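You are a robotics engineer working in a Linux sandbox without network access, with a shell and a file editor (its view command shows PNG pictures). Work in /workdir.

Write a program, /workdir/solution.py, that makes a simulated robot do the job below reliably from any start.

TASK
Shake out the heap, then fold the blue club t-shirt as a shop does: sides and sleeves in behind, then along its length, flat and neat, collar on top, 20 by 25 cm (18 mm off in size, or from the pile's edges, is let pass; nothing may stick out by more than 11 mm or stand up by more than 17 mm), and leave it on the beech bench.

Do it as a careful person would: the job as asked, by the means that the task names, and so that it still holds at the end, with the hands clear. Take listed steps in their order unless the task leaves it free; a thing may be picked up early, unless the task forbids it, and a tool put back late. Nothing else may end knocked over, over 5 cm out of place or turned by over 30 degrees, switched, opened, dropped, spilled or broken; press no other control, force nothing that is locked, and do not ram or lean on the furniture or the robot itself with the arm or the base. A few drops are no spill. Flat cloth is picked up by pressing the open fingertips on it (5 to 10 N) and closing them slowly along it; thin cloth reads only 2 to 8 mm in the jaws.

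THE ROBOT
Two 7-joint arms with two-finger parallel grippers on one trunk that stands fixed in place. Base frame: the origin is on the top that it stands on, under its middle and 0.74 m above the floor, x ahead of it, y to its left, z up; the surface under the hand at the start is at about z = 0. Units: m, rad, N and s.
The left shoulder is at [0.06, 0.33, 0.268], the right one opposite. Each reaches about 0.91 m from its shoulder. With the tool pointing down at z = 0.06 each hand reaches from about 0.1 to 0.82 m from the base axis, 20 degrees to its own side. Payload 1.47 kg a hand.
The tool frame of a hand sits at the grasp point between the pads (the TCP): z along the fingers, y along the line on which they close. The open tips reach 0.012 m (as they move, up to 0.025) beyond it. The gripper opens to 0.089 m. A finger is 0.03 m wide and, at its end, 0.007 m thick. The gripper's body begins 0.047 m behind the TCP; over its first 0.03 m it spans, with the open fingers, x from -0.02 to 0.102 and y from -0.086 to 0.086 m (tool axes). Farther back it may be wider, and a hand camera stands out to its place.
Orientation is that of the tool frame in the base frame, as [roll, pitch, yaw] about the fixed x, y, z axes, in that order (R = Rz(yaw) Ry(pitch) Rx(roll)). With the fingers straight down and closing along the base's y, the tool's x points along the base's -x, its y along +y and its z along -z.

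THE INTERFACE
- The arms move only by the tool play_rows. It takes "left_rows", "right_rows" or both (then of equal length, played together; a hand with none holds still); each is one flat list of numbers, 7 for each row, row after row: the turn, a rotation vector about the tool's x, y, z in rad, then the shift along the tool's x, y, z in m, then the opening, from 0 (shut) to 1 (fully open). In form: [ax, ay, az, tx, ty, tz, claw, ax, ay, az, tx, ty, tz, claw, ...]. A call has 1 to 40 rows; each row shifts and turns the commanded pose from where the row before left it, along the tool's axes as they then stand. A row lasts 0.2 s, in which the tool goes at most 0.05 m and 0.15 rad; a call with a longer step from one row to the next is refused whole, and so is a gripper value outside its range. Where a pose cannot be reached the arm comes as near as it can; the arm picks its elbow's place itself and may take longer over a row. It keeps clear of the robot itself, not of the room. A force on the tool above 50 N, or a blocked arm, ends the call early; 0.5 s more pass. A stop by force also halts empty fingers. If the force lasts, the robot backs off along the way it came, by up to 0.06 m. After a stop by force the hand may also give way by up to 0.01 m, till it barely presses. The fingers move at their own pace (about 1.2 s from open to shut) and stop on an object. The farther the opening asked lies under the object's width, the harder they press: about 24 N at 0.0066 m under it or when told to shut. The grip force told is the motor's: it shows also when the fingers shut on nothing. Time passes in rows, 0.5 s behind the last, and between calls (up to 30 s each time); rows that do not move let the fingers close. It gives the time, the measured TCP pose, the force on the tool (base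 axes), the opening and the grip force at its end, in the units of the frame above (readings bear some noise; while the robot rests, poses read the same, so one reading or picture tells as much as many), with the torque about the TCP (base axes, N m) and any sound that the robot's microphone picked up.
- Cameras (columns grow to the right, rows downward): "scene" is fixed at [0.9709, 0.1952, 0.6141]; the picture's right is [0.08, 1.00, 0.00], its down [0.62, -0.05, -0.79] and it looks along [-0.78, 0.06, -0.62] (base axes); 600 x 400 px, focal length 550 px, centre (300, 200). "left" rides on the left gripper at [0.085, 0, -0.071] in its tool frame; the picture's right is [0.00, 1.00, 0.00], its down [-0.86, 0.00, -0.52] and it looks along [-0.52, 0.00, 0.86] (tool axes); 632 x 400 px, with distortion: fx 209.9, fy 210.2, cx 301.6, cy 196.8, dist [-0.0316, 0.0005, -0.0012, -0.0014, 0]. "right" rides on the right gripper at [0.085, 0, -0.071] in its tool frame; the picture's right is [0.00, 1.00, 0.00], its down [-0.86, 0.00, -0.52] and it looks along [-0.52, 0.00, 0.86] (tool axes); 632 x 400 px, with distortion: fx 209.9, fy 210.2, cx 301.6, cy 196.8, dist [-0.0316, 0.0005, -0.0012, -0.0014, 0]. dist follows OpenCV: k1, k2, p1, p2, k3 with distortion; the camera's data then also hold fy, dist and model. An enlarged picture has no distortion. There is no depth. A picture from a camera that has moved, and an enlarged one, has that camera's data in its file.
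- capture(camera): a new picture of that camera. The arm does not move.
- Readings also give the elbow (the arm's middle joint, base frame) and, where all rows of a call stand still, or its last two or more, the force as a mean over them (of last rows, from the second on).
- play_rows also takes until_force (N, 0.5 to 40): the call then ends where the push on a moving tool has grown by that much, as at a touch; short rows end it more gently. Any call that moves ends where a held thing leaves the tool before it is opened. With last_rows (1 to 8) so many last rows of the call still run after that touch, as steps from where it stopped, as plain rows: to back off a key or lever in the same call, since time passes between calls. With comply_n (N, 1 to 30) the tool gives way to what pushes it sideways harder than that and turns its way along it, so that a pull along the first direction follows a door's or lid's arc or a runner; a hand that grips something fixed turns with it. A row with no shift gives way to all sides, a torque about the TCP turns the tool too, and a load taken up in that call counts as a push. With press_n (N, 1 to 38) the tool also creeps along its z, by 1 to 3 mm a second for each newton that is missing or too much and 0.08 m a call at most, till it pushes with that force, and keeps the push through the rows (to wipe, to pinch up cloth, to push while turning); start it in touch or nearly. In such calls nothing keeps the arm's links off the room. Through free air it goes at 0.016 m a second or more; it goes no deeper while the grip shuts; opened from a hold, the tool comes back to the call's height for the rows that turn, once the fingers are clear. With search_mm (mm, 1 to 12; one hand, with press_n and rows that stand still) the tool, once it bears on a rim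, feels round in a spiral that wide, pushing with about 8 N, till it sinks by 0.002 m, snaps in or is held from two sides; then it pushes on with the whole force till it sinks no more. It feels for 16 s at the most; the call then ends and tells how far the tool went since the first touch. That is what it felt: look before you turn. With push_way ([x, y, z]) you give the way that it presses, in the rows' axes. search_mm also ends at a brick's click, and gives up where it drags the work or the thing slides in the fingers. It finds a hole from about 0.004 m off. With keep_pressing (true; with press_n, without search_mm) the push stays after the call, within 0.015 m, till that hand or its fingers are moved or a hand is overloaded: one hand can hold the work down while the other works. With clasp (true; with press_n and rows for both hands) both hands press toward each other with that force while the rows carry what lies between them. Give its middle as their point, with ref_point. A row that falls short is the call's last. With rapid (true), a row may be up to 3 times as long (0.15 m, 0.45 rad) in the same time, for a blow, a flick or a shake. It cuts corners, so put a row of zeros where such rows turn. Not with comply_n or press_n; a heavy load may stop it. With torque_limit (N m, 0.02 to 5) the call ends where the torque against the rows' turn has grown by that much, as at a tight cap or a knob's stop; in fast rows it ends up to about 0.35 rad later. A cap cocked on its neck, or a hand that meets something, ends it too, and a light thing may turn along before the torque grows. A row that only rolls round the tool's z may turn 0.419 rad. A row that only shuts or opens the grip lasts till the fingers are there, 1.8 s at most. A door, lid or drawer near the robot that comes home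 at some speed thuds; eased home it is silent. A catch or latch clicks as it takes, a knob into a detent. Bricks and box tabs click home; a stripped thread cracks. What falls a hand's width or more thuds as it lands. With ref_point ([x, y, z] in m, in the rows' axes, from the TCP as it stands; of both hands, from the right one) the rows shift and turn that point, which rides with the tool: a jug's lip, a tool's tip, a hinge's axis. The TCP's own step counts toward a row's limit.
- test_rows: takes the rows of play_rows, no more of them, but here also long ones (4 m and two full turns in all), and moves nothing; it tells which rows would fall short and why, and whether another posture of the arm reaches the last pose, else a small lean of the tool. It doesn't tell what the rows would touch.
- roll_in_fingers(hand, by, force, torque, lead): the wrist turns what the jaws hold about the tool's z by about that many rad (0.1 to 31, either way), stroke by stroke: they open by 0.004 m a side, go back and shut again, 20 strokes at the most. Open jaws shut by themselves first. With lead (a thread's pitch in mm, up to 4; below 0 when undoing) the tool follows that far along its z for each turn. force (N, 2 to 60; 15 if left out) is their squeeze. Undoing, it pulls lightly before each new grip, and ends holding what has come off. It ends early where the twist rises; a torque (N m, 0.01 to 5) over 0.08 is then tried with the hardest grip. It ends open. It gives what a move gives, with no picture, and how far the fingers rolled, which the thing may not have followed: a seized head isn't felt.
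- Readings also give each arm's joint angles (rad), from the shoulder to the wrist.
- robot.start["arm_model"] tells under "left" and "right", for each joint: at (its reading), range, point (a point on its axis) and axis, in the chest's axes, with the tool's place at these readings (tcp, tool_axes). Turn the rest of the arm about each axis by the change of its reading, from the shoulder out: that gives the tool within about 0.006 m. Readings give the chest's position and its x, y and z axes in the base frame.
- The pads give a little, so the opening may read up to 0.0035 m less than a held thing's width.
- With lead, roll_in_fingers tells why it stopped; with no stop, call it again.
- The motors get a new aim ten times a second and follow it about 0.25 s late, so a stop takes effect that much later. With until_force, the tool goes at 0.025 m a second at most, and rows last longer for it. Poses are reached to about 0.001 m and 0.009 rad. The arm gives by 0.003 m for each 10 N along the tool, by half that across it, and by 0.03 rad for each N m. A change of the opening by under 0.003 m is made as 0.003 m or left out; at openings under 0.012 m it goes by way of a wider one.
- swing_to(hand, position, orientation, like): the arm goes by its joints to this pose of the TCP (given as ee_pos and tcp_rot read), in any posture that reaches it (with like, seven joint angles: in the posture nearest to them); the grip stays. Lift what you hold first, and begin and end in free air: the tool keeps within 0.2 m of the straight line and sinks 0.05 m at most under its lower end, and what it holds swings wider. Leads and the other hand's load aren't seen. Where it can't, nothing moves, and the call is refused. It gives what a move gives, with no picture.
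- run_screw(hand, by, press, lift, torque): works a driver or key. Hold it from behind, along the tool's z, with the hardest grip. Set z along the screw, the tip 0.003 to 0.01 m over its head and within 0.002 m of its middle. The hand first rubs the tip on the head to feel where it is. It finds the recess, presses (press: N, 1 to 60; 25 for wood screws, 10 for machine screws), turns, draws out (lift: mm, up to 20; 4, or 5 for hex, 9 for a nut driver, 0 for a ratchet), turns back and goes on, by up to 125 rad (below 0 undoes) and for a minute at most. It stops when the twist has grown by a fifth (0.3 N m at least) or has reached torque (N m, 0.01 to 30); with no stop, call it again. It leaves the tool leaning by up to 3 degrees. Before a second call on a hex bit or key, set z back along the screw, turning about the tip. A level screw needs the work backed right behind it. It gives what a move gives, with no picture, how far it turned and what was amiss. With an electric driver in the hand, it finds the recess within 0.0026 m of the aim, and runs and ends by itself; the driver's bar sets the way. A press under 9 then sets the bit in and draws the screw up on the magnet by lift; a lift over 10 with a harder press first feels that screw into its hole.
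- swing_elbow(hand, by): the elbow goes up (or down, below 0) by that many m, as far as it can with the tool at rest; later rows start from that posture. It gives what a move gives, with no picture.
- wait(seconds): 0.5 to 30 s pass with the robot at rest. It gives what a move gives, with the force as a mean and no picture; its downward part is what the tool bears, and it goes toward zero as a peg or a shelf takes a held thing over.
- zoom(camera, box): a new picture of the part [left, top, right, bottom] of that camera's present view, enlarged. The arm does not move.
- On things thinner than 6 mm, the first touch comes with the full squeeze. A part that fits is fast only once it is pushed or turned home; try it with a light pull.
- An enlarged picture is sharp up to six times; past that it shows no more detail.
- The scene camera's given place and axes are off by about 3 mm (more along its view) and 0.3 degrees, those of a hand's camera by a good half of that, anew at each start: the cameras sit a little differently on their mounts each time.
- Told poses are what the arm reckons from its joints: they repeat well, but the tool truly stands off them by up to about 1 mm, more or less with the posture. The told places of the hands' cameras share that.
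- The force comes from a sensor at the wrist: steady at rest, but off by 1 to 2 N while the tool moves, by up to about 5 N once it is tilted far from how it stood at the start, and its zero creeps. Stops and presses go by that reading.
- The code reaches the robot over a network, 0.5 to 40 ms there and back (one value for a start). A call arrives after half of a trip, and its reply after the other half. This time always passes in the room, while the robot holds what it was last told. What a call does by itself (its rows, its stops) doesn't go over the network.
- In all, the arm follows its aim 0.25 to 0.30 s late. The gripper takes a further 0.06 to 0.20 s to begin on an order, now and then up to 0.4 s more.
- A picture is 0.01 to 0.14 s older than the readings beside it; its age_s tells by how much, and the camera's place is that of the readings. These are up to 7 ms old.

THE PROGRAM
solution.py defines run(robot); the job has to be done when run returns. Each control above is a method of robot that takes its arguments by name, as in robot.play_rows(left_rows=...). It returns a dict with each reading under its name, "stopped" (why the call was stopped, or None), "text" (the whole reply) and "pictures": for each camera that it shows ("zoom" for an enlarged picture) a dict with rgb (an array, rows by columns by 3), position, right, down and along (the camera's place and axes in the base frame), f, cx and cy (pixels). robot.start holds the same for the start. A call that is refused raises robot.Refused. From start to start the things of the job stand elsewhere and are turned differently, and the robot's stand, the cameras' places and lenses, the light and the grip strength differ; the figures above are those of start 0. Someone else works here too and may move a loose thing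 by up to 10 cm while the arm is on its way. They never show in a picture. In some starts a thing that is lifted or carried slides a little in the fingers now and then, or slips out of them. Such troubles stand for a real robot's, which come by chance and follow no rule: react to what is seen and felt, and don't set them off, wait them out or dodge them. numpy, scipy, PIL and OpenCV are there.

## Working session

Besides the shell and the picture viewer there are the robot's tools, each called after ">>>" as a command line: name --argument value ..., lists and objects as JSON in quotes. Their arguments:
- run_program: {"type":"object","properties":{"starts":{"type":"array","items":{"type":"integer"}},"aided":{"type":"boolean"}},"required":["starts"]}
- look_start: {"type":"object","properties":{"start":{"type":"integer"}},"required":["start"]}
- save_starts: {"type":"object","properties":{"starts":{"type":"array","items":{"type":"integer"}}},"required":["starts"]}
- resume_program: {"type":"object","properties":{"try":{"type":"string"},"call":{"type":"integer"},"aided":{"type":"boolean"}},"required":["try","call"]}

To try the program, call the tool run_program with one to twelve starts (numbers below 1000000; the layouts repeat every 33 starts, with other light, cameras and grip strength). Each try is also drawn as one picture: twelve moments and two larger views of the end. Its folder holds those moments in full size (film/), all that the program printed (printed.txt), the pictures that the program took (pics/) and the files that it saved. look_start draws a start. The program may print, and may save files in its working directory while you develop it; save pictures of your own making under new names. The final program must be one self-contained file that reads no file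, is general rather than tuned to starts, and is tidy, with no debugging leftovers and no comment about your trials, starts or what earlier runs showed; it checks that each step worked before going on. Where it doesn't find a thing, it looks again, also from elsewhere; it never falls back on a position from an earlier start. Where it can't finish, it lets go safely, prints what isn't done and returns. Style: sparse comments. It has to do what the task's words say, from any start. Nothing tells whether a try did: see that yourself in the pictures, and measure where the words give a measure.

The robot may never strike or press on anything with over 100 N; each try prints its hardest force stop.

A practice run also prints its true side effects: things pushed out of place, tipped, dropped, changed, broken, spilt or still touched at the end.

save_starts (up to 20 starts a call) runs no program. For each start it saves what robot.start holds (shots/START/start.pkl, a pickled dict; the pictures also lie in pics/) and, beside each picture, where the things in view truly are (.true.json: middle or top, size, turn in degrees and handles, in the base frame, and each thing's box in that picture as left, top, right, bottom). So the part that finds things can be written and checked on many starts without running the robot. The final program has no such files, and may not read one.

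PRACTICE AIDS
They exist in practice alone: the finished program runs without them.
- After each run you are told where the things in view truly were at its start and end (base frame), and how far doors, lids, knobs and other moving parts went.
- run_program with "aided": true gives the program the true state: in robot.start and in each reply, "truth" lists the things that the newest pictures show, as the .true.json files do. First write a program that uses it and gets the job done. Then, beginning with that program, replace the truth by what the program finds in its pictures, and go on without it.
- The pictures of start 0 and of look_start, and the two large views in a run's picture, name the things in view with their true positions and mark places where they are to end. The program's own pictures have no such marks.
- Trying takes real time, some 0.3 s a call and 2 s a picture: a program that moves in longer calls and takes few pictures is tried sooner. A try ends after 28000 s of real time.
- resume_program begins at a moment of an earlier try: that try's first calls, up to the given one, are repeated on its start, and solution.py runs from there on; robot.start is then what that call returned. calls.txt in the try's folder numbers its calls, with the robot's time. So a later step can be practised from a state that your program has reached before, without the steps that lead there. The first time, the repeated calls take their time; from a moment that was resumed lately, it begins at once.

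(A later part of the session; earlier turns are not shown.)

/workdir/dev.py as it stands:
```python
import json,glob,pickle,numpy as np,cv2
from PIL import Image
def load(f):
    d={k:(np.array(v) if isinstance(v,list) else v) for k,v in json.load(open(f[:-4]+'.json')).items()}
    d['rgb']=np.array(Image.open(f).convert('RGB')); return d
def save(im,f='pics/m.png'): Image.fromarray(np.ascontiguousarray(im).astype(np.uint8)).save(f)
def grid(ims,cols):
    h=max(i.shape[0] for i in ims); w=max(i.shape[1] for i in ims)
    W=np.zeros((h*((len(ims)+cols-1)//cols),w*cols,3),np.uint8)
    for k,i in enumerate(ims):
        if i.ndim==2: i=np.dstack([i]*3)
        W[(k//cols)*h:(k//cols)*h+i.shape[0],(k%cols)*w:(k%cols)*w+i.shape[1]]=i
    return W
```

>>> run_program --starts '[33,42,46,54,34,37,40,44,35,43,52,65]' --aided true

```text
start 33: the program ran to its end; ended at 707 s after 431 calls; force stops 0; side effects: none; picture: runs/025_start33/film.png
truly, at the start (base frame, m): beech bench top [0.248, 0.235, 0.0], turned -90.0 degrees; blue club t-shirt middle [0.516, 0.24, 0.032], its own corners (two of the hem, then the upper outer ends) [[0.579, 0.253, 0.002], [0.505, 0.238, 0.001], [0.408, 0.292, 0.001], [0.54, 0.32, 0.001]], the middle of its top edge [0.433, 0.324, 0.003], 18% lying open; shirt tub middle [0.375, -0.159, 0.043], turned -25.0 degrees; landing pad middle [0.293, 0.663, 0.024], its own corners [[0.285, 0.669, 0.001], [0.367, 0.575, 0.01], [0.304, 0.612, 0.09], [0.189, 0.777, 0.001]], 19% lying open
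truly, at the end (base frame, m): beech bench top [0.248, 0.235, 0.0], turned -90.0 degrees; blue club t-shirt middle [0.316, 0.181, 0.01], its own corners (two of the hem, then the upper outer ends) [[0.528, 0.394, 0.023], [0.486, 0.122, 0.013], [0.251, 0.096, 0.013], [0.447, 0.049, 0.002]], the middle of its top edge [0.162, 0.061, 0.002], 49% lying open; shirt tub middle [0.371, -0.163, 0.043], turned -26.0 degrees; landing pad middle [0.293, 0.663, 0.024], its own corners [[0.285, 0.669, 0.001], [0.367, 0.575, 0.01], [0.304, 0.612, 0.09], [0.189, 0.777, 0.001]], 19% lying open
Not done: the shirt is not folded neatly.

start 42: the program crashed; ended at 167 s after 96 calls; force stops 0; side effects: none; picture: runs/025_start42/film.png
truly, at the start (base frame, m): beech bench top [0.248, 0.235, 0.0], turned -90.0 degrees; blue club t-shirt middle [0.496, 0.238, 0.03], its own corners (two of the hem, then the upper outer ends) [[0.453, 0.171, 0.002], [0.52, 0.22, 0.005], [0.574, 0.201, 0.001], [0.395, 0.213, 0.001]], the middle of its top edge [0.549, 0.324, 0.009], 17% lying open; shirt tub middle [0.331, -0.162, 0.043], turned -26.0 degrees; landing pad middle [0.293, 0.663, 0.024], its own corners [[0.284, 0.669, 0.001], [0.367, 0.575, 0.01], [0.304, 0.612, 0.09], [0.189, 0.777, 0.001]], 19% lying open
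truly, at the end (base frame, m): beech bench top [0.248, 0.235, 0.0], turned -90.0 degrees; blue club t-shirt middle [0.613, 0.014, 0.012], its own corners (two of the hem, then the upper outer ends) [[0.422, 0.1, 0.002], [0.658, 0.313, 0.016], [0.568, -0.003, 0.018], [0.623, -0.201, 0.028]], the middle of its top edge [0.638, -0.182, 0.027], 43% lying open
Traceback (most recent call last):
  File "solution.py", line 1738, in run
    if not folder.work():
           ~~~~~~~~~~~^^
  File "solution.py", line 1727, in work
    self.act(shape)
    ~~~~~~~~^^^^^^^
  File "solution.py", line 1669, in act
    for hold in itertools.islice(itertools.chain(filter(None, self.folds(shape, tee)), self.spreads(shape, tee)), 16):
                ~~~~~~~~~~~~~~~~^^^^^^^^^^^^^^^^^^^^^^^^^^^^^^^^^^^^^^^^^^^^^^^^^^^^^^^^^^^^^^^^^^^^^^^^^^^^^^^^^^^^^
  File "solution.py", line 1651, in spreads
    for moves, hold in [*self.blind_holds(shape), *(self.side_holds(shape, tee) if tee else ())]:
                       ^^^^^^^^^^^^^^^^^^^^^^^^^^^^^^^^^^^^^^^^^^^^^^^^^^^^^^^^^^^^^^^^^^^^^^^^^
  File "solution.py", line 1623, in side_holds
    ahead = min(self.detour((hand, turn)), 1 + self.detour((hand, -turn)), 2.5)
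                ~~~~~~~~~~~^^^^^^^^^^^^^^
  File "solution.py", line 1583, in detour
    return 30 * (self.sites[site] - min(self.sites.values()))
                 ~~~~~~~~~~^^^^^^
KeyError: ('right', 0)

start 46: the program ran to its end; ended at 964 s after 589 calls; force stops 0; side effects: none; picture: runs/025_start46/film.png
truly, at the start (base frame, m): beech bench top [0.248, 0.235, 0.0], turned -90.0 degrees; blue club t-shirt middle [0.498, 0.238, 0.03], its own corners (two of the hem, then the upper outer ends) [[0.466, 0.164, 0.002], [0.524, 0.224, 0.005], [0.58, 0.214, 0.001], [0.402, 0.196, 0.001]], the middle of its top edge [0.535, 0.332, 0.009], 18% lying open; landing pad middle [0.293, 0.663, 0.024], its own corners [[0.285, 0.669, 0.001], [0.367, 0.575, 0.01], [0.304, 0.612, 0.09], [0.189, 0.777, 0.001]], 19% lying open; shirt tub middle [0.297, -0.211, 0.043], turned 8.0 degrees
truly, at the end (base frame, m): beech bench top [0.248, 0.235, 0.0], turned -90.0 degrees; blue club t-shirt middle [0.406, -0.005, 0.011], its own corners (two of the hem, then the upper outer ends) [[0.274, -0.021, 0.008], [0.305, 0.086, 0.01], [0.444, 0.053, 0.018], [0.376, -0.029, 0.015]], the middle of its top edge [0.302, 0.035, 0.006], 28% lying open; shirt tub middle [0.298, -0.271, 0.043], turned 8.0 degrees; landing pad middle [0.293, 0.663, 0.024], its own corners [[0.285, 0.669, 0.001], [0.367, 0.575, 0.01], [0.304, 0.612, 0.09], [0.189, 0.777, 0.001]], 19% lying open
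Not done: the shirt is not folded neatly.
Not done: the tub is not back in its place.

start 54: the program ran to its end; ended at 842 s after 536 calls; force stops 0; side effects: none; picture: runs/025_start54/film.png
truly, at the start (base frame, m): beech bench top [0.248, 0.235, 0.0], turned -90.0 degrees; blue club t-shirt middle [0.491, 0.246, 0.03], its own corners (two of the hem, then the upper outer ends) [[0.421, 0.285, 0.002], [0.474, 0.221, 0.005], [0.459, 0.166, 0.001], [0.46, 0.346, 0.001]], the middle of its top edge [0.58, 0.199, 0.009], 18% lying open; shirt tub middle [0.383, -0.173, 0.043], turned 29.0 degrees; landing pad middle [0.293, 0.663, 0.024], its own corners [[0.285, 0.669, 0.001], [0.367, 0.575, 0.01], [0.304, 0.612, 0.09], [0.189, 0.777, 0.001]], 19% lying open
truly, at the end (base frame, m): beech bench top [0.248, 0.235, 0.0], turned -90.0 degrees; blue club t-shirt middle [0.365, 0.198, 0.012], its own corners (two of the hem, then the upper outer ends) [[0.328, 0.325, 0.008], [0.411, 0.309, 0.009], [0.344, 0.182, 0.008], [0.379, 0.209, 0.018]], the middle of its top edge [0.378, 0.31, 0.018], 27% lying open; shirt tub middle [0.389, -0.177, 0.043], turned 28.0 degrees; landing pad middle [0.293, 0.663, 0.024], its own corners [[0.285, 0.669, 0.001], [0.367, 0.575, 0.01], [0.304, 0.612, 0.09], [0.189, 0.777, 0.001]], 19% lying open
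Not done: the shirt is not folded neatly.

start 34: the program ran to its end; ended at 725 s after 417 calls; force stops 0; side effects: none; picture: runs/025_start34/film.png
truly, at the start (base frame, m): beech bench top [0.352, -0.135, 0.0], turned 90.0 degrees; blue club t-shirt middle [0.108, -0.142, 0.03], its own corners (two of the hem, then the upper outer ends) [[0.186, -0.125, 0.002], [0.105, -0.111, 0.005], [0.08, -0.06, 0.001], [0.197, -0.197, 0.001]], the middle of its top edge [0.009, -0.164, 0.009], 17% lying open; landing pad middle [0.308, -0.563, 0.024], its own corners [[0.316, -0.569, 0.001], [0.233, -0.475, 0.01], [0.296, -0.512, 0.09], [0.411, -0.677, 0.001]], 19% lying open; shirt tub middle [0.368, 0.315, 0.043], turned -163.0 degrees
truly, at the end (base frame, m): beech bench top [0.352, -0.135, 0.0], turned 90.0 degrees; blue club t-shirt middle [0.433, -0.08, 0.006], its own corners (two of the hem, then the upper outer ends) [[0.183, 0.045, 0.002], [0.191, -0.17, 0.024], [0.563, -0.055, 0.015], [0.551, 0.135, 0.005]], the middle of its top edge [0.647, -0.133, 0.002], 70% lying open; shirt tub middle [0.368, 0.315, 0.043], turned -163.0 degrees; landing pad middle [0.308, -0.563, 0.024], its own corners [[0.316, -0.569, 0.001], [0.233, -0.475, 0.01], [0.296, -0.512, 0.09], [0.411, -0.677, 0.001]], 19% lying open
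Not done: the shirt is not folded neatly.

start 37: the program ran to its end; ended at 725 s after 435 calls; force stops 0; side effects: none; picture: runs/025_start37/film.png
truly, at the start (base frame, m): beech bench top [0.352, -0.135, 0.0], turned 90.0 degrees; blue club t-shirt middle [0.109, -0.144, 0.03], its own corners (two of the hem, then the upper outer ends) [[0.188, -0.154, 0.002], [0.115, -0.114, 0.005], [0.109, -0.058, 0.001], [0.175, -0.225, 0.001]], the middle of its top edge [0.008, -0.132, 0.009], 17% lying open; landing pad middle [0.308, -0.563, 0.024], its own corners [[0.316, -0.569, 0.001], [0.233, -0.475, 0.01], [0.296, -0.512, 0.09], [0.411, -0.677, 0.001]], 19% lying open; shirt tub middle [0.368, 0.285, 0.043], turned 155.0 degrees
truly, at the end (base frame, m): beech bench top [0.352, -0.135, 0.0], turned 90.0 degrees; blue club t-shirt middle [0.449, -0.056, 0.005], its own corners (two of the hem, then the upper outer ends) [[0.23, 0.138, 0.01], [0.174, -0.172, 0.002], [0.546, -0.081, 0.005], [0.613, 0.145, 0.007]], the middle of its top edge [0.65, -0.125, 0.002], 81% lying open; shirt tub middle [0.368, 0.285, 0.043], turned 155.0 degrees; landing pad middle [0.308, -0.563, 0.024], its own corners [[0.316, -0.569, 0.001], [0.233, -0.475, 0.01], [0.296, -0.512, 0.09], [0.411, -0.677, 0.001]], 19% lying open
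Not done: the shirt is not folded neatly.

start 40: the program ran to its end; ended at 728 s after 396 calls; force stops 0; side effects: none; picture: runs/025_start40/film.png
truly, at the start (base frame, m): beech bench top [0.352, -0.135, 0.0], turned 90.0 degrees; blue club t-shirt middle [0.098, -0.151, 0.03], its own corners (two of the hem, then the upper outer ends) [[0.034, -0.199, 0.002], [0.114, -0.176, 0.005], [0.159, -0.212, 0.001], [-0.006, -0.14, 0.001]], the middle of its top edge [0.177, -0.088, 0.009], 18% lying open; landing pad middle [0.307, -0.563, 0.024], its own corners [[0.316, -0.569, 0.001], [0.233, -0.475, 0.01], [0.296, -0.512, 0.09], [0.411, -0.677, 0.001]], 19% lying open; shirt tub middle [0.454, 0.258, 0.043], turned -174.0 degrees
truly, at the end (base frame, m): beech bench top [0.352, -0.135, 0.0], turned 90.0 degrees; blue club t-shirt middle [0.359, -0.026, 0.016], its own corners (two of the hem, then the upper outer ends) [[0.254, -0.066, 0.001], [0.1, -0.11, 0.002], [0.283, -0.017, 0.003], [0.447, 0.031, 0.01]], the middle of its top edge [0.529, 0.032, 0.002], 38% lying open; shirt tub middle [0.453, 0.256, 0.043], turned -174.0 degrees; landing pad middle [0.307, -0.563, 0.024], its own corners [[0.316, -0.569, 0.001], [0.233, -0.475, 0.01], [0.296, -0.512, 0.09], [0.411, -0.677, 0.001]], 19% lying open
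Not done: the shirt is not folded neatly.

start 44: the program ran to its end; ended at 847 s after 544 calls; force stops 0; side effects: shirt tub was pushed out of place; picture: runs/025_start44/film.png
truly, at the start (base frame, m): beech bench top [0.352, -0.135, 0.0], turned 90.0 degrees; blue club t-shirt middle [0.096, -0.142, 0.03], its own corners (two of the hem, then the upper outer ends) [[0.042, -0.083, 0.002], [0.072, -0.16, 0.005], [0.04, -0.207, 0.001], [0.098, -0.037, 0.001]], the middle of its top edge [0.165, -0.215, 0.009], 17% lying open; landing pad middle [0.307, -0.563, 0.024], its own corners [[0.316, -0.569, 0.001], [0.233, -0.475, 0.01], [0.296, -0.512, 0.09], [0.411, -0.677, 0.001]], 19% lying open; shirt tub middle [0.459, 0.196, 0.043], turned -175.0 degrees
truly, at the end (base frame, m): beech bench top [0.352, -0.135, 0.0], turned 90.0 degrees; blue club t-shirt middle [0.371, 0.011, 0.004], its own corners (two of the hem, then the upper outer ends) [[0.622, -0.117, 0.016], [0.618, 0.194, 0.002], [0.255, 0.049, 0.008], [0.274, -0.249, 0.008]], the middle of its top edge [0.152, 0.008, 0.002], 84% lying open; shirt tub middle [0.404, 0.302, 0.043], turned -174.0 degrees; landing pad middle [0.307, -0.563, 0.024], its own corners [[0.316, -0.569, 0.001], [0.233, -0.475, 0.01], [0.296, -0.512, 0.09], [0.411, -0.677, 0.001]], 19% lying open
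Not done: the shirt is not folded neatly.
Not done: the tub is not back in its place.

start 35: the program ran to its end; ended at 800 s after 474 calls; force stops 0; side effects: none; picture: runs/025_start35/film.png
truly, at the start (base frame, m): blue club t-shirt middle [0.197, 0.035, 0.032], its own corners (two of the hem, then the upper outer ends) [[0.245, 0.079, 0.002], [0.189, 0.028, 0.001], [0.078, 0.024, 0.001], [0.176, 0.116, 0.001]], the middle of its top edge [0.082, 0.065, 0.003], 18% lying open
truly, at the end (base frame, m): beech bench top [0.009, -0.153, 0.0], turned -45.0 degrees; blue club t-shirt middle [0.339, -0.204, 0.006], its own corners (two of the hem, then the upper outer ends) [[0.305, -0.482, 0.007], [0.484, -0.413, 0.016], [0.27, -0.091, 0.005], [0.093, -0.175, 0.002]], the middle of its top edge [0.305, 0.014, 0.002], 72% lying open; shirt tub middle [0.181, -0.599, 0.043], turned 64.0 degrees
Not done: the shirt is not folded neatly.
Not done: the tub is not back in its place.

start 43: the program ran to its end; ended at 874 s after 563 calls; force stops 0; side effects: none; picture: runs/025_start43/film.png
truly, at the start (base frame, m): beech bench top [0.009, -0.153, 0.0], turned -45.0 degrees; blue club t-shirt middle [0.172, 0.031, 0.03], its own corners (two of the hem, then the upper outer ends) [[0.097, 0.058, 0.002], [0.159, 0.003, 0.005], [0.153, -0.053, 0.001], [0.125, 0.124, 0.001]], the middle of its top edge [0.268, -0.002, 0.009], 18% lying open
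truly, at the end (base frame, m): beech bench top [0.009, -0.153, 0.0], turned -45.0 degrees; blue club t-shirt middle [0.339, -0.199, 0.006], its own corners (two of the hem, then the upper outer ends) [[0.322, -0.471, 0.002], [0.485, -0.412, 0.007], [0.26, -0.096, 0.016], [0.113, -0.173, 0.001]], the middle of its top edge [0.313, 0.022, 0.002], 68% lying open; shirt tub middle [0.178, -0.598, 0.043], turned 42.0 degrees
Not done: the shirt is not folded neatly.
Not done: the tub is not back in its place.

start 52: the program ran to its end; ended at 831 s after 553 calls; force stops 0; side effects: none; picture: runs/025_start52/film.png
truly, at the start (base frame, m): beech bench top [0.009, -0.153, 0.0], turned -45.0 degrees; blue club t-shirt middle [0.184, 0.035, 0.03], its own corners (two of the hem, then the upper outer ends) [[0.257, 0.068, 0.002], [0.174, 0.064, 0.005], [0.139, 0.109, 0.001], [0.283, 0.0, 0.001]], the middle of its top edge [0.092, -0.008, 0.009], 18% lying open
truly, at the end (base frame, m): beech bench top [0.009, -0.153, 0.0], turned -45.0 degrees; blue club t-shirt middle [0.346, -0.248, 0.006], its own corners (two of the hem, then the upper outer ends) [[0.116, -0.028, 0.019], [0.42, -0.147, 0.017], [0.403, -0.52, 0.001], [0.478, -0.049, 0.004]], the middle of its top edge [0.499, -0.334, 0.002], 58% lying open; shirt tub middle [0.178, -0.554, 0.043], turned 64.0 degrees
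Not done: the shirt is not folded neatly.
Not done: the tub is not back in its place.

start 65: the program crashed; ended at 377 s after 206 calls; force stops 0; side effects: none; picture: runs/025_start65/film.png
truly, at the start (base frame, m): beech bench top [0.009, -0.153, 0.0], turned -45.0 degrees; blue club t-shirt middle [0.173, 0.028, 0.03], its own corners (two of the hem, then the upper outer ends) [[0.093, 0.022, 0.002], [0.172, -0.003, 0.005], [0.19, -0.057, 0.001], [0.091, 0.094, 0.001]], the middle of its top edge [0.273, 0.037, 0.009], 18% lying open
truly, at the end (base frame, m): beech bench top [0.009, -0.153, 0.0], turned -45.0 degrees; blue club t-shirt middle [0.367, -0.125, 0.012], its own corners (two of the hem, then the upper outer ends) [[0.308, -0.141, 0.003], [0.101, -0.077, 0.009], [0.221, -0.082, 0.014], [0.503, -0.204, 0.002]], the middle of its top edge [0.454, -0.216, 0.013], 45% lying open
Traceback (most recent call last):
  File "solution.py", line 1738, in run
    if not folder.work():
           ~~~~~~~~~~~^^
  File "solution.py", line 1727, in work
    self.act(shape)
    ~~~~~~~~^^^^^^^
  File "solution.py", line 1669, in act
    for hold in itertools.islice(itertools.chain(filter(None, self.folds(shape, tee)), self.spreads(shape, tee)), 16):
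                ~~~~~~~~~~~~~~~~^^^^^^^^^^^^^^^^^^^^^^^^^^^^^^^^^^^^^^^^^^^^^^^^^^^^^^^^^^^^^^^^^^^^^^^^^^^^^^^^^^^^^
  File "solution.py", line 1651, in spreads
    for moves, hold in [*self.blind_holds(shape), *(self.side_holds(shape, tee) if tee else ())]:
                       ^^^^^^^^^^^^^^^^^^^^^^^^^^^^^^^^^^^^^^^^^^^^^^^^^^^^^^^^^^^^^^^^^^^^^^^^^
  File "solution.py", line 1623, in side_holds
    ahead = min(self.detour((hand, turn)), 1 + self.detour((hand, -turn)), 2.5)
                ~~~~~~~~~~~^^^^^^^^^^^^^^
  File "solution.py", line 1583, in detour
    return 30 * (self.sites[site] - min(self.sites.values()))
                 ~~~~~~~~~~^^^^^^
KeyError: ('right', 0)
```

```bash
cd /workdir; for s in 33 42 46 54 34 37 40 44 35 43 52 65; do echo "== $s: $(grep "DID\|TROUBLE\|GOOD\|BAD" runs/025_start$s/log.txt | sed -E 's/^\[([0-9]+)\] (DID )?/\1:/; s/ [0-9.]+$//' | cut -c1-50 | tr '\n' '|')"; done; cat t_seq.py t_big.py
```

```text
== 33: 423:cone|650:cone|887:blind|1153:side|1512:first|1845:side|2140:first|2274:second|2360:TROUBLE the fingers are empty|2728:TROUBLE a hand fell short|3061:cone|3230:cone|3497:blind|3783:side|4046:blind|4361:side|4612:blind|
== 42: 414:cone|635:cone|852:blind|
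== 46: 386:cone|748:blind|984:side|1489:side|1675:TROUBLE stopped in row 14 (left hand): the ar|2157:cone|2380:cone|2892:blind|3160:side|3430:side|3684:side|3982:side|4238:side|4567:first|4717:second|4886:half|5120:BAD|
== 54: 417:cone|626:cone|839:cone|1110:blind|1405:side|1728:side|1990:first|2145:second|2491:side|2861:first|3129:side|3408:first|3566:second|3786:side|4085:first|4284:second|4522:half|4837:BAD|
== 34: 221:cone|514:blind|944:side|1203:side|1727:first|2021:side|2328:first|2766:side|3070:first|3313:side|3644:first|3982:side|4299:first|4614:side|
== 37: 234:cone|548:blind|796:blind|1058:blind|1432:side|1763:side|2139:first|2318:second|2617:half|3015:BAD|3209:cone|3428:cone|3639:cone|3942:blind|4188:side|4483:side|4731:side|
== 40: 419:cone|641:cone|916:blind|1188:side|1517:side|1975:side|2116:TROUBLE stopped in row 7 (left hand): the arm|2709:blind|3066:side|3280:TROUBLE a hand fell short|3828:blind|4121:side|4416:side|4589:TROUBLE a hand fell short|
== 44: 349:cone|563:cone|826:blind|1080:side|1395:side|1710:first|1901:second|1979:TROUBLE the fingers are empty|2192:half|2661:BAD|2989:cone|3172:cone|3451:blind|3756:blind|3990:cone|4296:blind|4610:side|
== 35: 493:cone|717:cone|932:cone|1115:cone|1429:blind|1697:cone|1989:blind|2220:side|2500:TROUBLE a hand fell short|3065:blind|3291:blind|3482:cone|3725:blind|3990:side|4297:first|4622:side|
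== 43: 385:cone|611:cone|797:cone|1081:blind|1423:side|1706:first|1869:second|2094:half|2124:BAD|2327:cone|2621:cone|2943:blind|3146:side|3409:side|3673:side|3946:first|4258:side|4551:first|4816:side|
== 52: 394:cone|671:blind|951:side|1239:first|1654:side|1986:first|2140:second|2493:side|2890:first|3045:second|3228:half|3589:BAD|3816:cone|4022:cone|4253:cone|4519:blind|
== 65: 390:cone|695:blind|986:blind|1210:cone|1536:blind|1856:blind|2100:side|2233:TROUBLE the fingers are empty|
from t_looks import *
import re
def ops(d):
    out={}; cur=None
    for l in open(d+'/log.txt'):
        m=re.search(r'LOOK (\d+)',l)
        if m: cur=int(m.group(1)); out[cur]=''
        m=re.search(r'DID (\w+)',l)
        if m: out[cur]+=m.group(1)
        if 'TROUBLE' in l and cur: out[cur]+='!'
        m=re.search(r'  tee ([-\d.]+) (\w+)',l)
        if m: out[cur]+='%.2f%s '%(float(m.group(1)),m.group(2)[0])
    return out
def cached(f,px):
    c=f[:-4]+'_%d.png'%px
    if os.path.exists(c): return cv2.imread(c)[...,::-1].copy()
    im=view(f,px); cv2.imwrite(c,im[...,::-1]); return im
if __name__=='__main__':
    px=int(sys.argv[1]); cols=int(sys.argv[2]); first=int(sys.argv[3]); ims=[]
    for d in sys.argv[4:]:
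        o=ops(d); row=[]
        for f in sorted(glob.glob(d+'/look??.pkl'))[first:]:
            im=cached(f,px); cv2.putText(im,o.get(int(f[-6:-4]),''),(2,px-5),0,.45,(255,255,0),1); row.append(im)
        ims+=row+[row[0]*0]*(-len(row)%cols)
    save(grid(ims,cols))
from t_looks import *
px=int(sys.argv[1]); span=float(sys.argv[2]); cols=int(sys.argv[3])
fs=[a if a.endswith('.pkl') else 'runs/%s_start%s/look%02d.pkl'%(*a.split(':')[:2],int(a.split(':')[2])) for a in sys.argv[4:]]
save(grid([view(f,px,span) for f in fs],cols))
```

```bash
cd /workdir && cat t_looks.py; time python t_seq.py 220 9 0 runs/025_start34 runs/025_start37 runs/025_start44 && cp pics/m.png pics/seqB.png
```

```text
from dev import *
import sys,time,os
exec(''.join(open(f'src/{f}.py').read() for f in ('a_base','b_see','b_tee')).replace('open("log.txt", "a")','sys.stdout'))
def shirt(T):
    T=T["things"] if isinstance(T,dict) else T
    return ([t for t in T if "t-shirt" in t["name"]] or [None])[0]
def view(f,px=250,span=0.7):
    c=f[:-4]+'_shape.npz'
    whole,tiles,T=pickle.load(open(f,'rb'))[:3]
    s=Shape(whole,tiles)
    mid=(s.outline.min(0)+s.outline.max(0))/2
    g=Grid(mid-span/2,mid+span/2,span/px)
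    i=s.grid.index(g.points()).astype(np.float32)
    k=span/px/s.grid.cell
    im=cv2.remap(cv2.GaussianBlur(s.rgb,(0,0),k/3),i[...,1],i[...,0],cv2.INTER_LINEAR,borderValue=(90,90,90))
    im=np.ascontiguousarray(np.clip((im/255)**0.7*255,0,255).astype(np.uint8)[::-1,::-1])
    P=lambda p: tuple(int(x) for x in (np.array(g.shape)-1-g.index(np.array(p[:2])))[::-1])
    t=shirt(T) if T else None
    if t:
        for p,c in zip(t['own_corners']+[t['neck']],[(255,0,0),(255,0,0),(0,255,0),(0,255,0),(255,255,0)]): cv2.circle(im,P(p),3,c,1)
    cv2.putText(im,f.split('/')[1].replace('start','')+' '+f[-6:-4]+(' %.2f'%t['lies_open'] if t else '')+' %.3f'%s.area,(2,11),0,.4,(255,255,255),1)
    return im
if __name__=='__main__':
    px=int(sys.argv[1]); rows=[]
    for d in sys.argv[2:]:
        rows.append([view(f,px) for f in sorted(glob.glob(d+'/look*.pkl'))])
    n=min(max(map(len,rows)),8)
    save(grid([r[i] if i<len(r) else r[0]*0 for r in rows for i in range(max(map(len,rows)))],max(map(len,rows))))
real	0m16.826s
user	0m15.629s
sys	0m1.753s
```

View /workdir/pics/seqB.png

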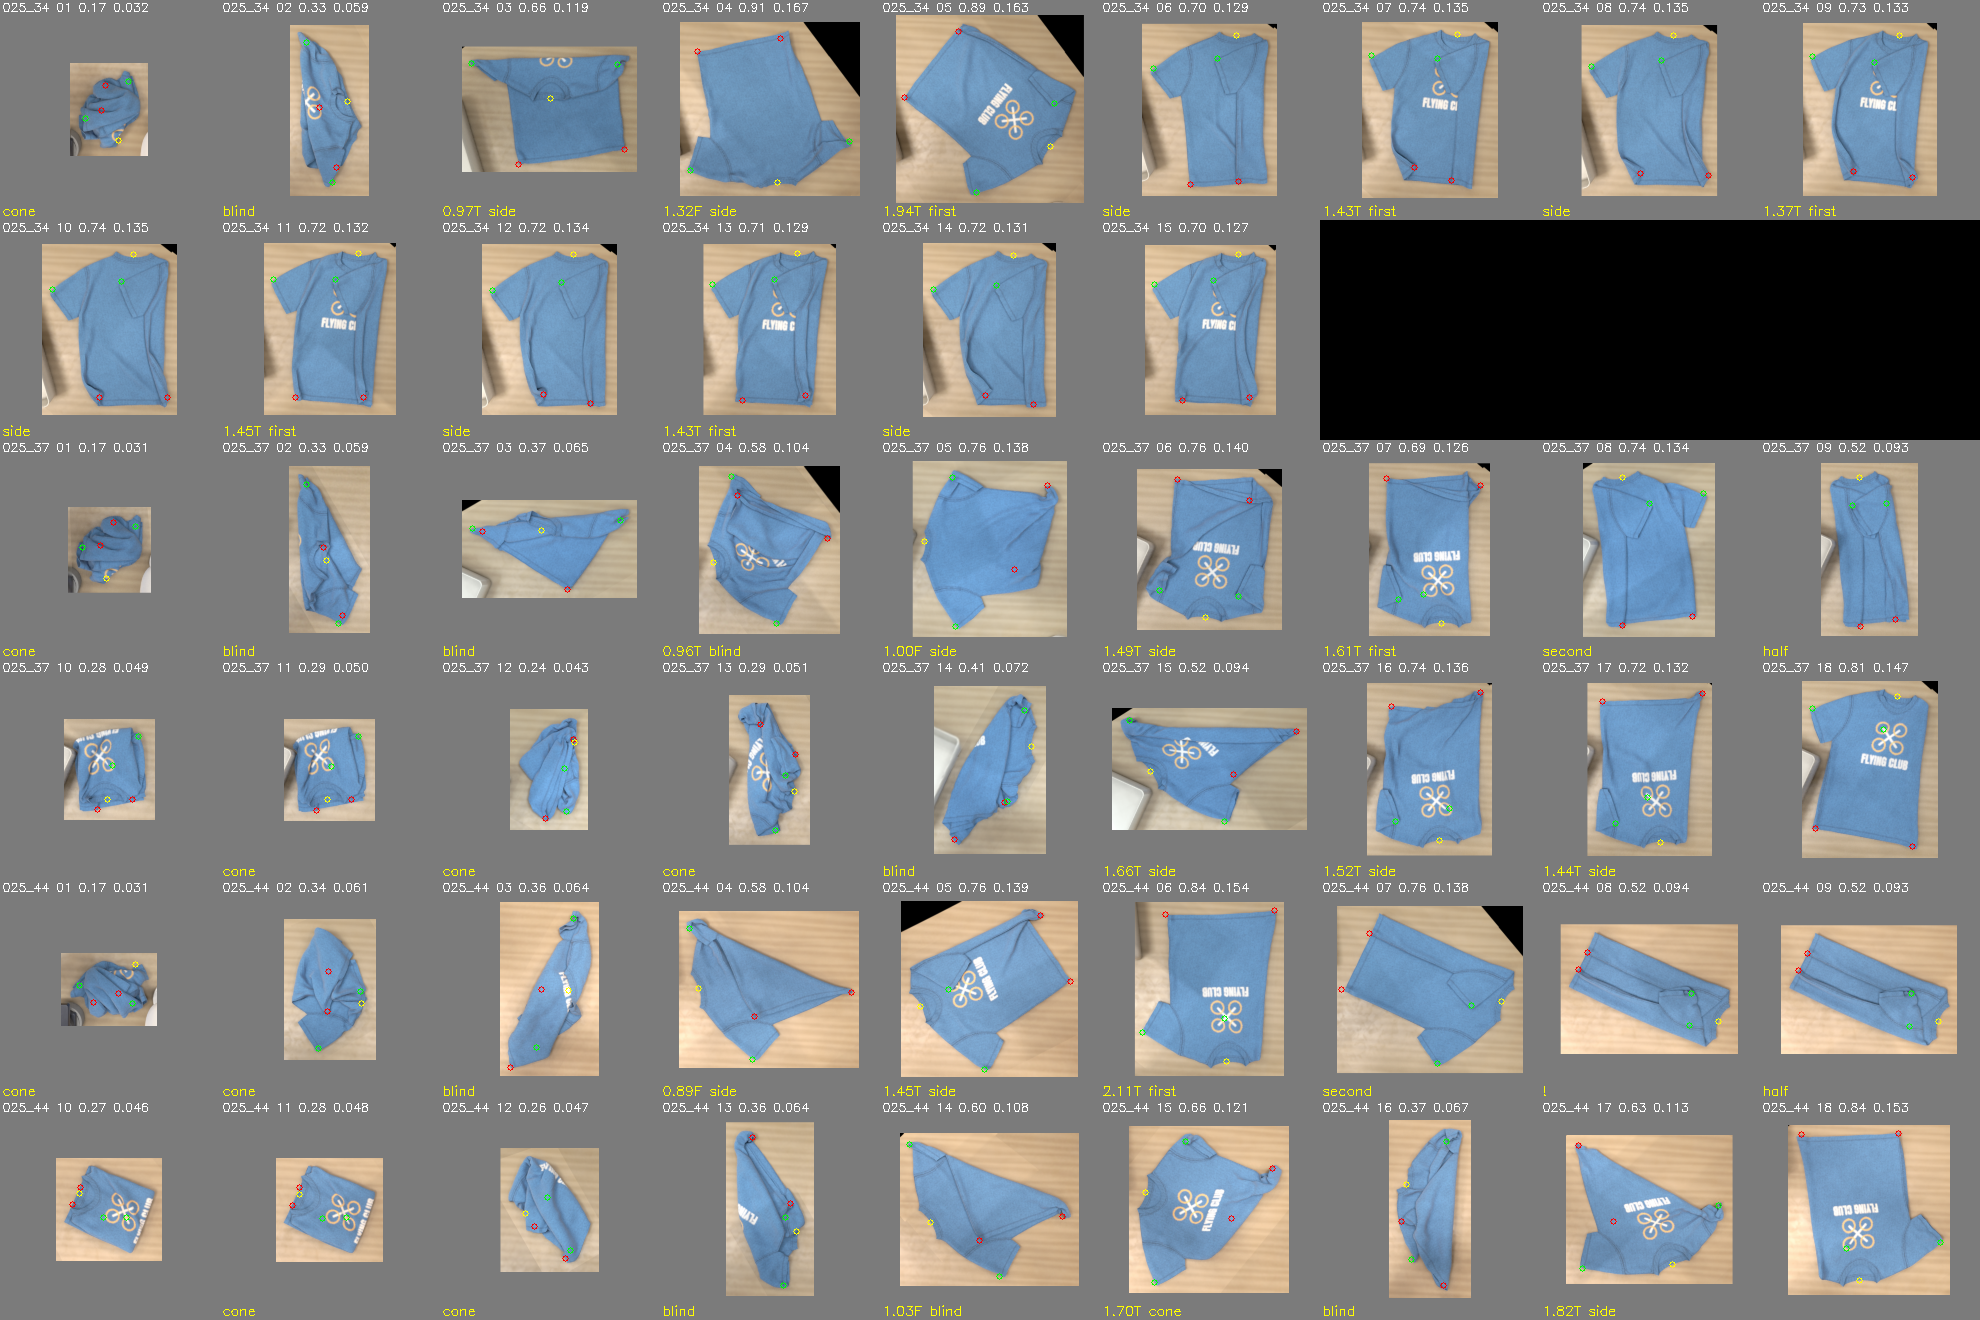

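```bash
cd /workdir && for s in 33 46 54 34 37 40 44 35 43 52 65; do echo "== $s"; grep "FIRST\|STRIP\|PILE\|INSPECT\|BAD\|expected\|  hem\|DID first\|DID second\|DID half" runs/025_start$s/log.txt | sed -E 's/\[\[-?0\.[0-9]+, -?0\.[0-9]+, .*//' | cut -c1-200; done
```

```text
== 33
[1512] DID first 242.4
[1535]   expected 1.226 0.0 False
[1535] STRIP [0.292, 0.467] [0.019, 0.005, 0.071, 0.021] 1.046 [[-0.155, 0.146], [-0.145, 0.146], [-0.145, 0.137], [-0.146, 0.207], [-0.165, 0.189]]
[1535] FIRST 0.874 0.015 [-0.116, -0.099] 0.006 [0.264, 0.37]
[2140] DID first 321.5
[2157]   expected 1.235 0.0 False
[2157] STRIP [0.277, 0.477] [0.004, 0.006, 0.083, 0.016] 1.048 [[-0.142, 0.139], [-0.14, 0.137], [-0.138, 0.136], [-0.137, 0.218], [-0.138, 0.17]]
[2157] FIRST 0.942 0.002 [-0.103, -0.09] 0.011 [0.263, 0.366]
[2274] DID second 346.1
[2296]   expected 0.491 0.0 False
[2296] STRIP [0.2, 0.482] [0.001, 0.006, 0.001, 0.013] 1.001 [[-0.101, 0.1], [-0.1, 0.101], [-0.099, 0.1], [-0.1, 0.098], [-0.101, 0.101]]
[2391]   expected 0.485 0.0 False
[2391] STRIP [0.2, 0.477] [0.001, 0.006, 0.001, 0.015] 1.001 [[-0.101, 0.1], [-0.1, 0.101], [-0.1, 0.101], [-0.102, 0.099], [-0.1, 0.1]]
[2597]   hem -0.002 [-0.097, 0.102]
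[2599]   hem -0.007 [-0.112, 0.094]
[2796]   expected 0.142 0.0 False
[2796] STRIP [0.21, 0.218] [0.001, 0.006, 0.002, 0.015] 0.992 [[-0.104, 0.106], [-0.106, 0.105], [-0.102, 0.107]]
== 46
[4567] DID first 693.7
[4590]   expected 1.213 0.0 False
[4590] STRIP [0.277, 0.472] [0.092, 0.007, 0.012, 0.018] 1.072 [[-0.137, 0.14], [-0.139, 0.137], [-0.138, 0.139], [-0.224, 0.142], [-0.186, 0.151]]
[4590] FIRST 0.857 0.005 [-0.096, -0.104] 0.009 [0.27, 0.37]
[4717] DID second 720.5
[4736]   expected 0.461 0.0 False
[4736] STRIP [0.198, 0.476] [0.01, 0.004, 0.007, 0.012] 1.0 [[-0.109, 0.106], [-0.102, 0.099], [-0.098, 0.097], [-0.097, 0.097], [-0.095, 0.102]]
[4828]   hem -0.005 [-0.108, 0.1]
[4830]   hem -0.004 [-0.118, 0.103]
[4886] DID half 749.2
[4918] INSPECT 1 763.7 left [(0.043, [0.222, 0.209], 
[4919] PILE size [0.21, 0.223] proud [0.003, 0.008, 0.003, 0.009] filled 0.981 collar [0.005, -0.009] height 0.027 0.05 known 0.961
[4978] INSPECT 2 783.0 left [(0.035, [0.224, 0.209], 
[4979] PILE size [0.21, 0.223] proud [0.003, 0.013, 0.003, 0.008] filled 0.987 collar [0.006, -0.009] height 0.023 0.056 known 0.975
[5037] INSPECT 3 802.3 left [(0.032, [0.23, 0.213], 
[5038] PILE size [0.21, 0.225] proud [0.003, 0.012, 0.003, 0.007] filled 0.98 collar [0.006, -0.01] height 0.021 0.056 known 0.974
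[5107] INSPECT 4 820.9 left [(0.031, [0.23, 0.213], 
[5107] PILE size [0.21, 0.227] proud [0.003, 0.011, 0.003, 0.007] filled 0.979 collar [0.007, -0.012] height 0.02 0.056 known 0.978
[5120] BAD 3.294
== 54
[1990] DID first 345.8
[2008]   expected 1.239 0.0 False
[2008] STRIP [0.275, 0.477] [0.009, 0.006, 0.089, 0.015] 1.056 [[-0.136, 0.138], [-0.133, 0.137], [-0.137, 0.134], [-0.139, 0.224], [-0.147, 0.175]]
[2008] FIRST 0.92 0.004 [-0.089, -0.101] 0.009 [0.267, 0.363]
[2145] DID second 373.7
[2161]   expected 0.468 0.0 False
[2161] STRIP [0.196, 0.482] [0.006, 0.007, 0.001, 0.011] 0.994 [[-0.099, 0.097], [-0.095, 0.099], [-0.098, 0.099], [-0.099, 0.097], [-0.104, 0.096]]
[2861] DID first 464.2
[2880]   expected 1.267 0.0 False
[2880] STRIP [0.291, 0.475] [0.088, 0.007, 0.016, 0.018] 1.06 [[-0.143, 0.146], [-0.146, 0.142], [-0.145, 0.145], [-0.225, 0.149], [-0.187, 0.161]]
[2880] FIRST 0.927 0.007 [-0.106, -0.12] 0.009 [0.265, 0.371]
[3408] DID first 546.4
[3426]   expected 1.246 0.0 False
[3426] STRIP [0.283, 0.472] [0.092, 0.008, 0.005, 0.019] 1.064 [[-0.14, 0.145], [-0.141, 0.14], [-0.142, 0.142], [-0.233, 0.142], [-0.177, 0.146]]
[3426] FIRST 0.87 0.004 [-0.103, -0.107] 0.009 [0.268, 0.365]
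[3566] DID second 574.9
[3585]   expected 0.438 0.0 False
[3585] STRIP [0.192, 0.477] [0.002, 0.004, 0.003, 0.013] 0.995 [[-0.094, 0.098], [-0.097, 0.094], [-0.098, 0.096], [-0.096, 0.096], [-0.095, 0.099]]
[4085] DID first 661.8
[4106]   expected 1.09 0.0 False
[4106] STRIP [0.284, 0.468] [0.074, 0.007, 0.007, 0.02] 1.041 [[-0.143, 0.148], [-0.141, 0.141], [-0.137, 0.14], [-0.216, 0.139], [-0.159, 0.149]]
[4106] FIRST 0.71 0.008 [-0.11, -0.093] 0.02 [0.256, 0.353]
[4284] DID second 688.5
[4299]   expected 0.407 0.0 False
[4299] STRIP [0.193, 0.473] [0.004, 0.002, 0.009, 0.018] 0.998 [[-0.094, 0.099], [-0.098, 0.095], [-0.098, 0.096], [-0.096, 0.097], [-0.094, 0.105]]
[4422]   hem -0.01 [-0.097, 0.096]
[4424]   hem -0.013 [-0.099, 0.098]
[4522] DID half 717.4
[4549] INSPECT 1 731.2 right [(0.047, [0.192, 0.226], 
[4549] PILE size [0.203, 0.22] proud [0.003, 0.01, 0.005, 0.007] filled 0.994 collar [-0.015, -0.009] height 0.032 0.044 known 0.969
[4658] INSPECT 2 752.3 right [(0.038, [0.193, 0.22], 
[4658] PILE size [0.204, 0.22] proud [0.002, 0.012, 0.002, 0.005] filled 0.998 collar [-0.012, -0.01] height 0.025 0.054 known 0.973
[4753] INSPECT 3 772.6 right [(0.035, [0.192, 0.223], 
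[4753] PILE size [0.203, 0.22] proud [0.003, 0.011, 0.003, 0.004] filled 1.005 collar [-0.011, -0.012] height 0.021 0.056 known 0.979
[4834] INSPECT 4 791.1 right [(0.036, [0.193, 0.222], 
[4834] PILE size [0.204, 0.22] proud [0.002, 0.011, 0.003, 0.005] filled 1.002 collar [-0.011, -0.012] height 0.021 0.057 known 0.984
[4837] BAD 3.353
== 34
[1727] DID first 330.7
[1753]   expected 1.079 0.0 False
[1753] STRIP [0.258, 0.465] [0.095, 0.004, 0.025, 0.022] 1.077 [[-0.125, 0.123], [-0.126, 0.119], [-0.13, 0.128], [-0.213, 0.138], [-0.185, 0.154]]
[1753] FIRST 0.754 0.01 [-0.06, -0.098] 0.011 [0.273, 0.372]
[2328] DID first 411.8
[2350]   expected 1.089 0.0 False
[2350] STRIP [0.281, 0.468] [0.087, 0.006, 0.015, 0.019] 1.028 [[-0.108, 0.155], [-0.139, 0.131], [-0.141, 0.134], [-0.223, 0.142], [-0.182, 0.153]]
[2350] FIRST 0.613 0.022 [-0.095, -0.104] 0.004 [0.265, 0.371]
[3070] DID first 496.9
[3092]   expected 1.122 0.0 False
[3092] STRIP [0.277, 0.47] [0.088, 0.008, 0.013, 0.018] 1.039 [[-0.118, 0.143], [-0.136, 0.132], [-0.139, 0.134], [-0.225, 0.142], [-0.174, 0.151]]
[3092] FIRST 0.701 0.012 [-0.084, -0.109] 0.008 [0.263, 0.368]
[3644] DID first 582.5
[3667]   expected 1.069 0.0 False
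[3667] STRIP [0.273, 0.472] [0.091, 0.006, 0.012, 0.019] 1.035 [[-0.109, 0.131], [-0.13, 0.134], [-0.137, 0.136], [-0.225, 0.14], [-0.176, 0.148]]
[3667] FIRST 0.627 0.004 [-0.074, -0.111] 0.012 [0.265, 0.371]
[4299] DID first 671.3
[4318]   expected 1.035 0.0 False
[4318] STRIP [0.27, 0.468] [0.087, 0.01, 0.014, 0.021] 1.036 [[-0.1, 0.133], [-0.128, 0.132], [-0.136, 0.135], [-0.219, 0.139], [-0.174, 0.149]]
[4318] FIRST 0.529 0.004 [-0.076, -0.102] 0.012 [0.264, 0.37]
== 37
[2139] DID first 295.4
[2160]   expected 1.047 0.0 False
[2160] STRIP [0.282, 0.46] [0.007, 0.01, 0.07, 0.017] 1.031 [[-0.149, 0.14], [-0.141, 0.142], [-0.139, 0.137], [-0.141, 0.201], [-0.148, 0.168]]
[2160] FIRST 0.475 0.007 [-0.11, -0.087] 0.004 [0.26, 0.371]
[2318] DID second 322.4
[2333]   expected 0.381 0.0 False
[2333] STRIP [0.203, 0.47] [0.009, 0.006, 0.003, 0.011] 0.98 [[-0.111, 0.102], [-0.102, 0.104], [-0.099, 0.102], [-0.099, 0.095], [-0.102, 0.094]]
[2482]   hem 0.008 [-0.11, 0.102]
[2485]   hem 0.007 [-0.117, 0.094]
[2617] DID half 352.4
[2649] INSPECT 1 366.9 right [(0.054, [0.206, 0.228], 
[2650] PILE size [0.216, 0.223] proud [0.004, 0.014, 0.003, 0.008] filled 0.99 collar [0.028, -0.015] height 0.02 0.059 known 0.972
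[2796] INSPECT 2 388.2 right [(0.044, [0.206, 0.232], 
[2797] PILE size [0.214, 0.225] proud [0.007, 0.013, 0.006, 0.007] filled 0.991 collar [0.026, -0.014] height 0.017 0.062 known 0.965
[2915] INSPECT 3 409.2 right [(0.042, [0.207, 0.234], 
[2916] PILE size [0.216, 0.226] proud [0.006, 0.013, 0.006, 0.006] filled 0.987 collar [0.027, -0.016] height 0.016 0.063 known 0.966
[3012] INSPECT 4 430.2 right [(0.04, [0.207, 0.213], 
[3012] PILE size [0.216, 0.226] proud [0.005, 0.013, 0.006, 0.007] filled 0.989 collar [0.028, -0.017] height 0.015 0.064 known 0.967
[3015] BAD 3.765
== 40
== 44
[1710] DID first 283.4
[1738]   expected 1.247 0.0 False
[1738] STRIP [0.272, 0.474] [0.01, 0.002, 0.092, 0.016] 1.07 [[-0.135, 0.137], [-0.135, 0.135], [-0.136, 0.136], [-0.138, 0.225], [-0.145, 0.175]]
[1738] FIRST 0.905 0.005 [-0.09, -0.1] 0.009 [0.268, 0.367]
[1901] DID second 311.6
[1919]   expected 0.474 0.0 False
[1919] STRIP [0.196, 0.478] [0.005, 0.007, 0.002, 0.01] 1.0 [[-0.099, 0.095], [-0.098, 0.099], [-0.098, 0.1], [-0.098, 0.098], [-0.103, 0.094]]
[2015]   expected 0.44 0.0 False
[2015] STRIP [0.197, 0.475] [0.006, 0.007, 0.002, 0.011] 0.997 [[-0.099, 0.095], [-0.098, 0.099], [-0.098, 0.1], [-0.098, 0.099], [-0.105, 0.094]]
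[2118]   hem -0.002 [-0.104, 0.094]
[2120]   hem -0.006 [-0.1, 0.094]
[2192] DID half 366.4
[2218] INSPECT 1 382.2 left [(0.044, [0.206, 0.219], 
[2218] PILE size [0.205, 0.224] proud [0.003, 0.011, 0.004, 0.009] filled 0.986 collar [0.004, -0.013] height 0.016 0.063 known 0.982
[2338] INSPECT 2 402.8 left [(0.038, [0.207, 0.222], 
[2339] PILE size [0.206, 0.223] proud [0.001, 0.012, 0.001, 0.009] filled 0.994 collar [0.004, -0.012] height 0.018 0.056 known 0.978
[2465] INSPECT 3 423.5 left [(0.037, [0.206, 0.223], 
[2465] PILE size [0.206, 0.225] proud [0.002, 0.011, 0.001, 0.008] filled 0.992 collar [0.005, -0.013] height 0.017 0.061 known 0.982
[2658] INSPECT 4 446.3 left [(0.036, [0.205, 0.224], 
[2659] PILE size [0.207, 0.225] proud [0.002, 0.011, 0.001, 0.009] filled 0.995 collar [0.006, -0.014] height 0.017 0.056 known 0.984
[2661] BAD 3.294
== 35
[4297] DID first 619.6
[4313]   expected 0.949 0.0 False
[4313] STRIP [0.247, 0.462] [0.092, 0.01, 0.018, 0.024] 1.082 [[-0.117, 0.12], [-0.121, 0.115], [-0.124, 0.123], [-0.21, 0.128], [-0.186, 0.142]]
[4313] FIRST 0.601 0.008 [-0.051, -0.082] 0.012 [0.269, 0.372]
== 43
[1706] DID first 293.7
[1731]   expected 1.233 0.0 False
[1731] STRIP [0.28, 0.471] [0.086, 0.011, 0.008, 0.02] 1.062 [[-0.142, 0.146], [-0.138, 0.139], [-0.139, 0.138], [-0.221, 0.14], [-0.18, 0.147]]
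[1731] FIRST 0.878 0.005 [-0.103, -0.098] 0.009 [0.266, 0.369]
[1869] DID second 318.7
[1882]   expected 0.433 0.0 False
[1882] STRIP [0.196, 0.478] [0.002, 0.005, 0.009, 0.013] 0.988 [[-0.098, 0.105], [-0.1, 0.097], [-0.099, 0.096], [-0.096, 0.097], [-0.092, 0.103]]
[1986]   hem -0.002 [-0.097, 0.106]
[1988]   hem -0.006 [-0.1, 0.104]
[2094] DID half 348.6
[2120] INSPECT 1 362.0 left [(0.04, [0.197, 0.219], 
[2121] PILE size [0.206, 0.213] proud [0.001, 0.017, 0.002, 0.019] filled 1.022 collar [0.001, -0.002] height 0.032 0.047 known 0.953
[2124] BAD 2.765
[3946] DID first 615.8
[3965]   expected 1.032 0.0 False
[3965] STRIP [0.319, 0.472] [0.063, 0.007, 0.022, 0.019] 0.962 [[-0.165, 0.18], [-0.15, 0.161], [-0.123, 0.157], [-0.213, 0.154], [-0.178, 0.156]]
[3965] FIRST 0.414 0.009 [-0.167, -0.047] 0.057 [0.298, 0.325]
[4551] DID first 699.8
[4572]   expected 1.039 0.0 False
[4572] STRIP [0.278, 0.474] [0.096, 0.007, 0.008, 0.013] 1.051 [[-0.14, 0.147], [-0.139, 0.14], [-0.167, 0.138], [-0.235, 0.136], [-0.16, 0.138]]
[4572] FIRST 0.563 0.004 [-0.109, -0.082] 0.036 [0.28, 0.335]
== 52
[1239] DID first 222.9
[1261]   expected 1.192 0.0 False
[1261] STRIP [0.278, 0.466] [0.081, 0.014, 0.014, 0.019] 1.057 [[-0.139, 0.147], [-0.139, 0.135], [-0.138, 0.131], [-0.211, 0.14], [-0.185, 0.153]]
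[1261] FIRST 0.832 0.012 [-0.098, -0.093] 0.008 [0.265, 0.371]
[1986] DID first 307.9
[2005]   expected 1.271 0.0 False
[2005] STRIP [0.284, 0.475] [0.087, 0.004, 0.005, 0.016] 1.054 [[-0.14, 0.143], [-0.14, 0.141], [-0.143, 0.14], [-0.226, 0.141], [-0.183, 0.147]]
[2005] FIRST 0.912 0.004 [-0.102, -0.108] 0.004 [0.262, 0.37]
[2140] DID second 334.5
[2157]   expected 0.472 0.0 False
[2157] STRIP [0.194, 0.48] [0.003, 0.004, 0.004, 0.012] 1.0 [[-0.099, 0.1], [-0.099, 0.097], [-0.097, 0.096], [-0.097, 0.096], [-0.096, 0.099]]
[2890] DID first 446.1
[2912]   expected 1.185 0.0 False
[2912] STRIP [0.287, 0.471] [0.08, 0.009, 0.007, 0.019] 1.037 [[-0.146, 0.15], [-0.132, 0.143], [-0.135, 0.144], [-0.22, 0.143], [-0.177, 0.145]]
[2912] FIRST 0.756 0.005 [-0.109, -0.092] 0.014 [0.27, 0.361]
[3045] DID second 471.6
[3060]   expected 0.444 0.0 False
[3060] STRIP [0.188, 0.479] [0.003, 0.005, 0.006, 0.015] 0.996 [[-0.097, 0.1], [-0.095, 0.093], [-0.094, 0.094], [-0.093, 0.094], [-0.09, 0.094]]
[3161]   hem -0.012 [-0.103, 0.093]
[3162]   hem -0.01 [-0.107, 0.093]
[3228] DID half 501.7
[3248] INSPECT 1 516.5 left [(0.062, [0.188, 0.227], 
[3249] PILE size [0.199, 0.225] proud [0.004, 0.007, 0.003, 0.004] filled 0.978 collar [0.0, -0.012] height 0.031 0.048 known 0.942
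[3370] INSPECT 2 536.8 left [(0.036, [0.193, 0.232], 
[3371] PILE size [0.197, 0.225] proud [0.004, 0.011, 0.005, 0.004] filled 0.993 collar [0.002, -0.014] height 0.026 0.053 known 0.94
[3485] INSPECT 3 557.4 left [(0.036, [0.193, 0.232], 
[3486] PILE size [0.2, 0.224] proud [0.003, 0.011, 0.005, 0.005] filled 0.991 collar [0.002, -0.014] height 0.027 0.052 known 0.954
[3585] INSPECT 4 577.2 left [(0.036, [0.194, 0.231], 
[3586] PILE size [0.199, 0.224] proud [0.003, 0.01, 0.005, 0.005] filled 0.991 collar [0.003, -0.014] height 0.023 0.056 known 0.949
[3589] BAD 3.294
== 65
```

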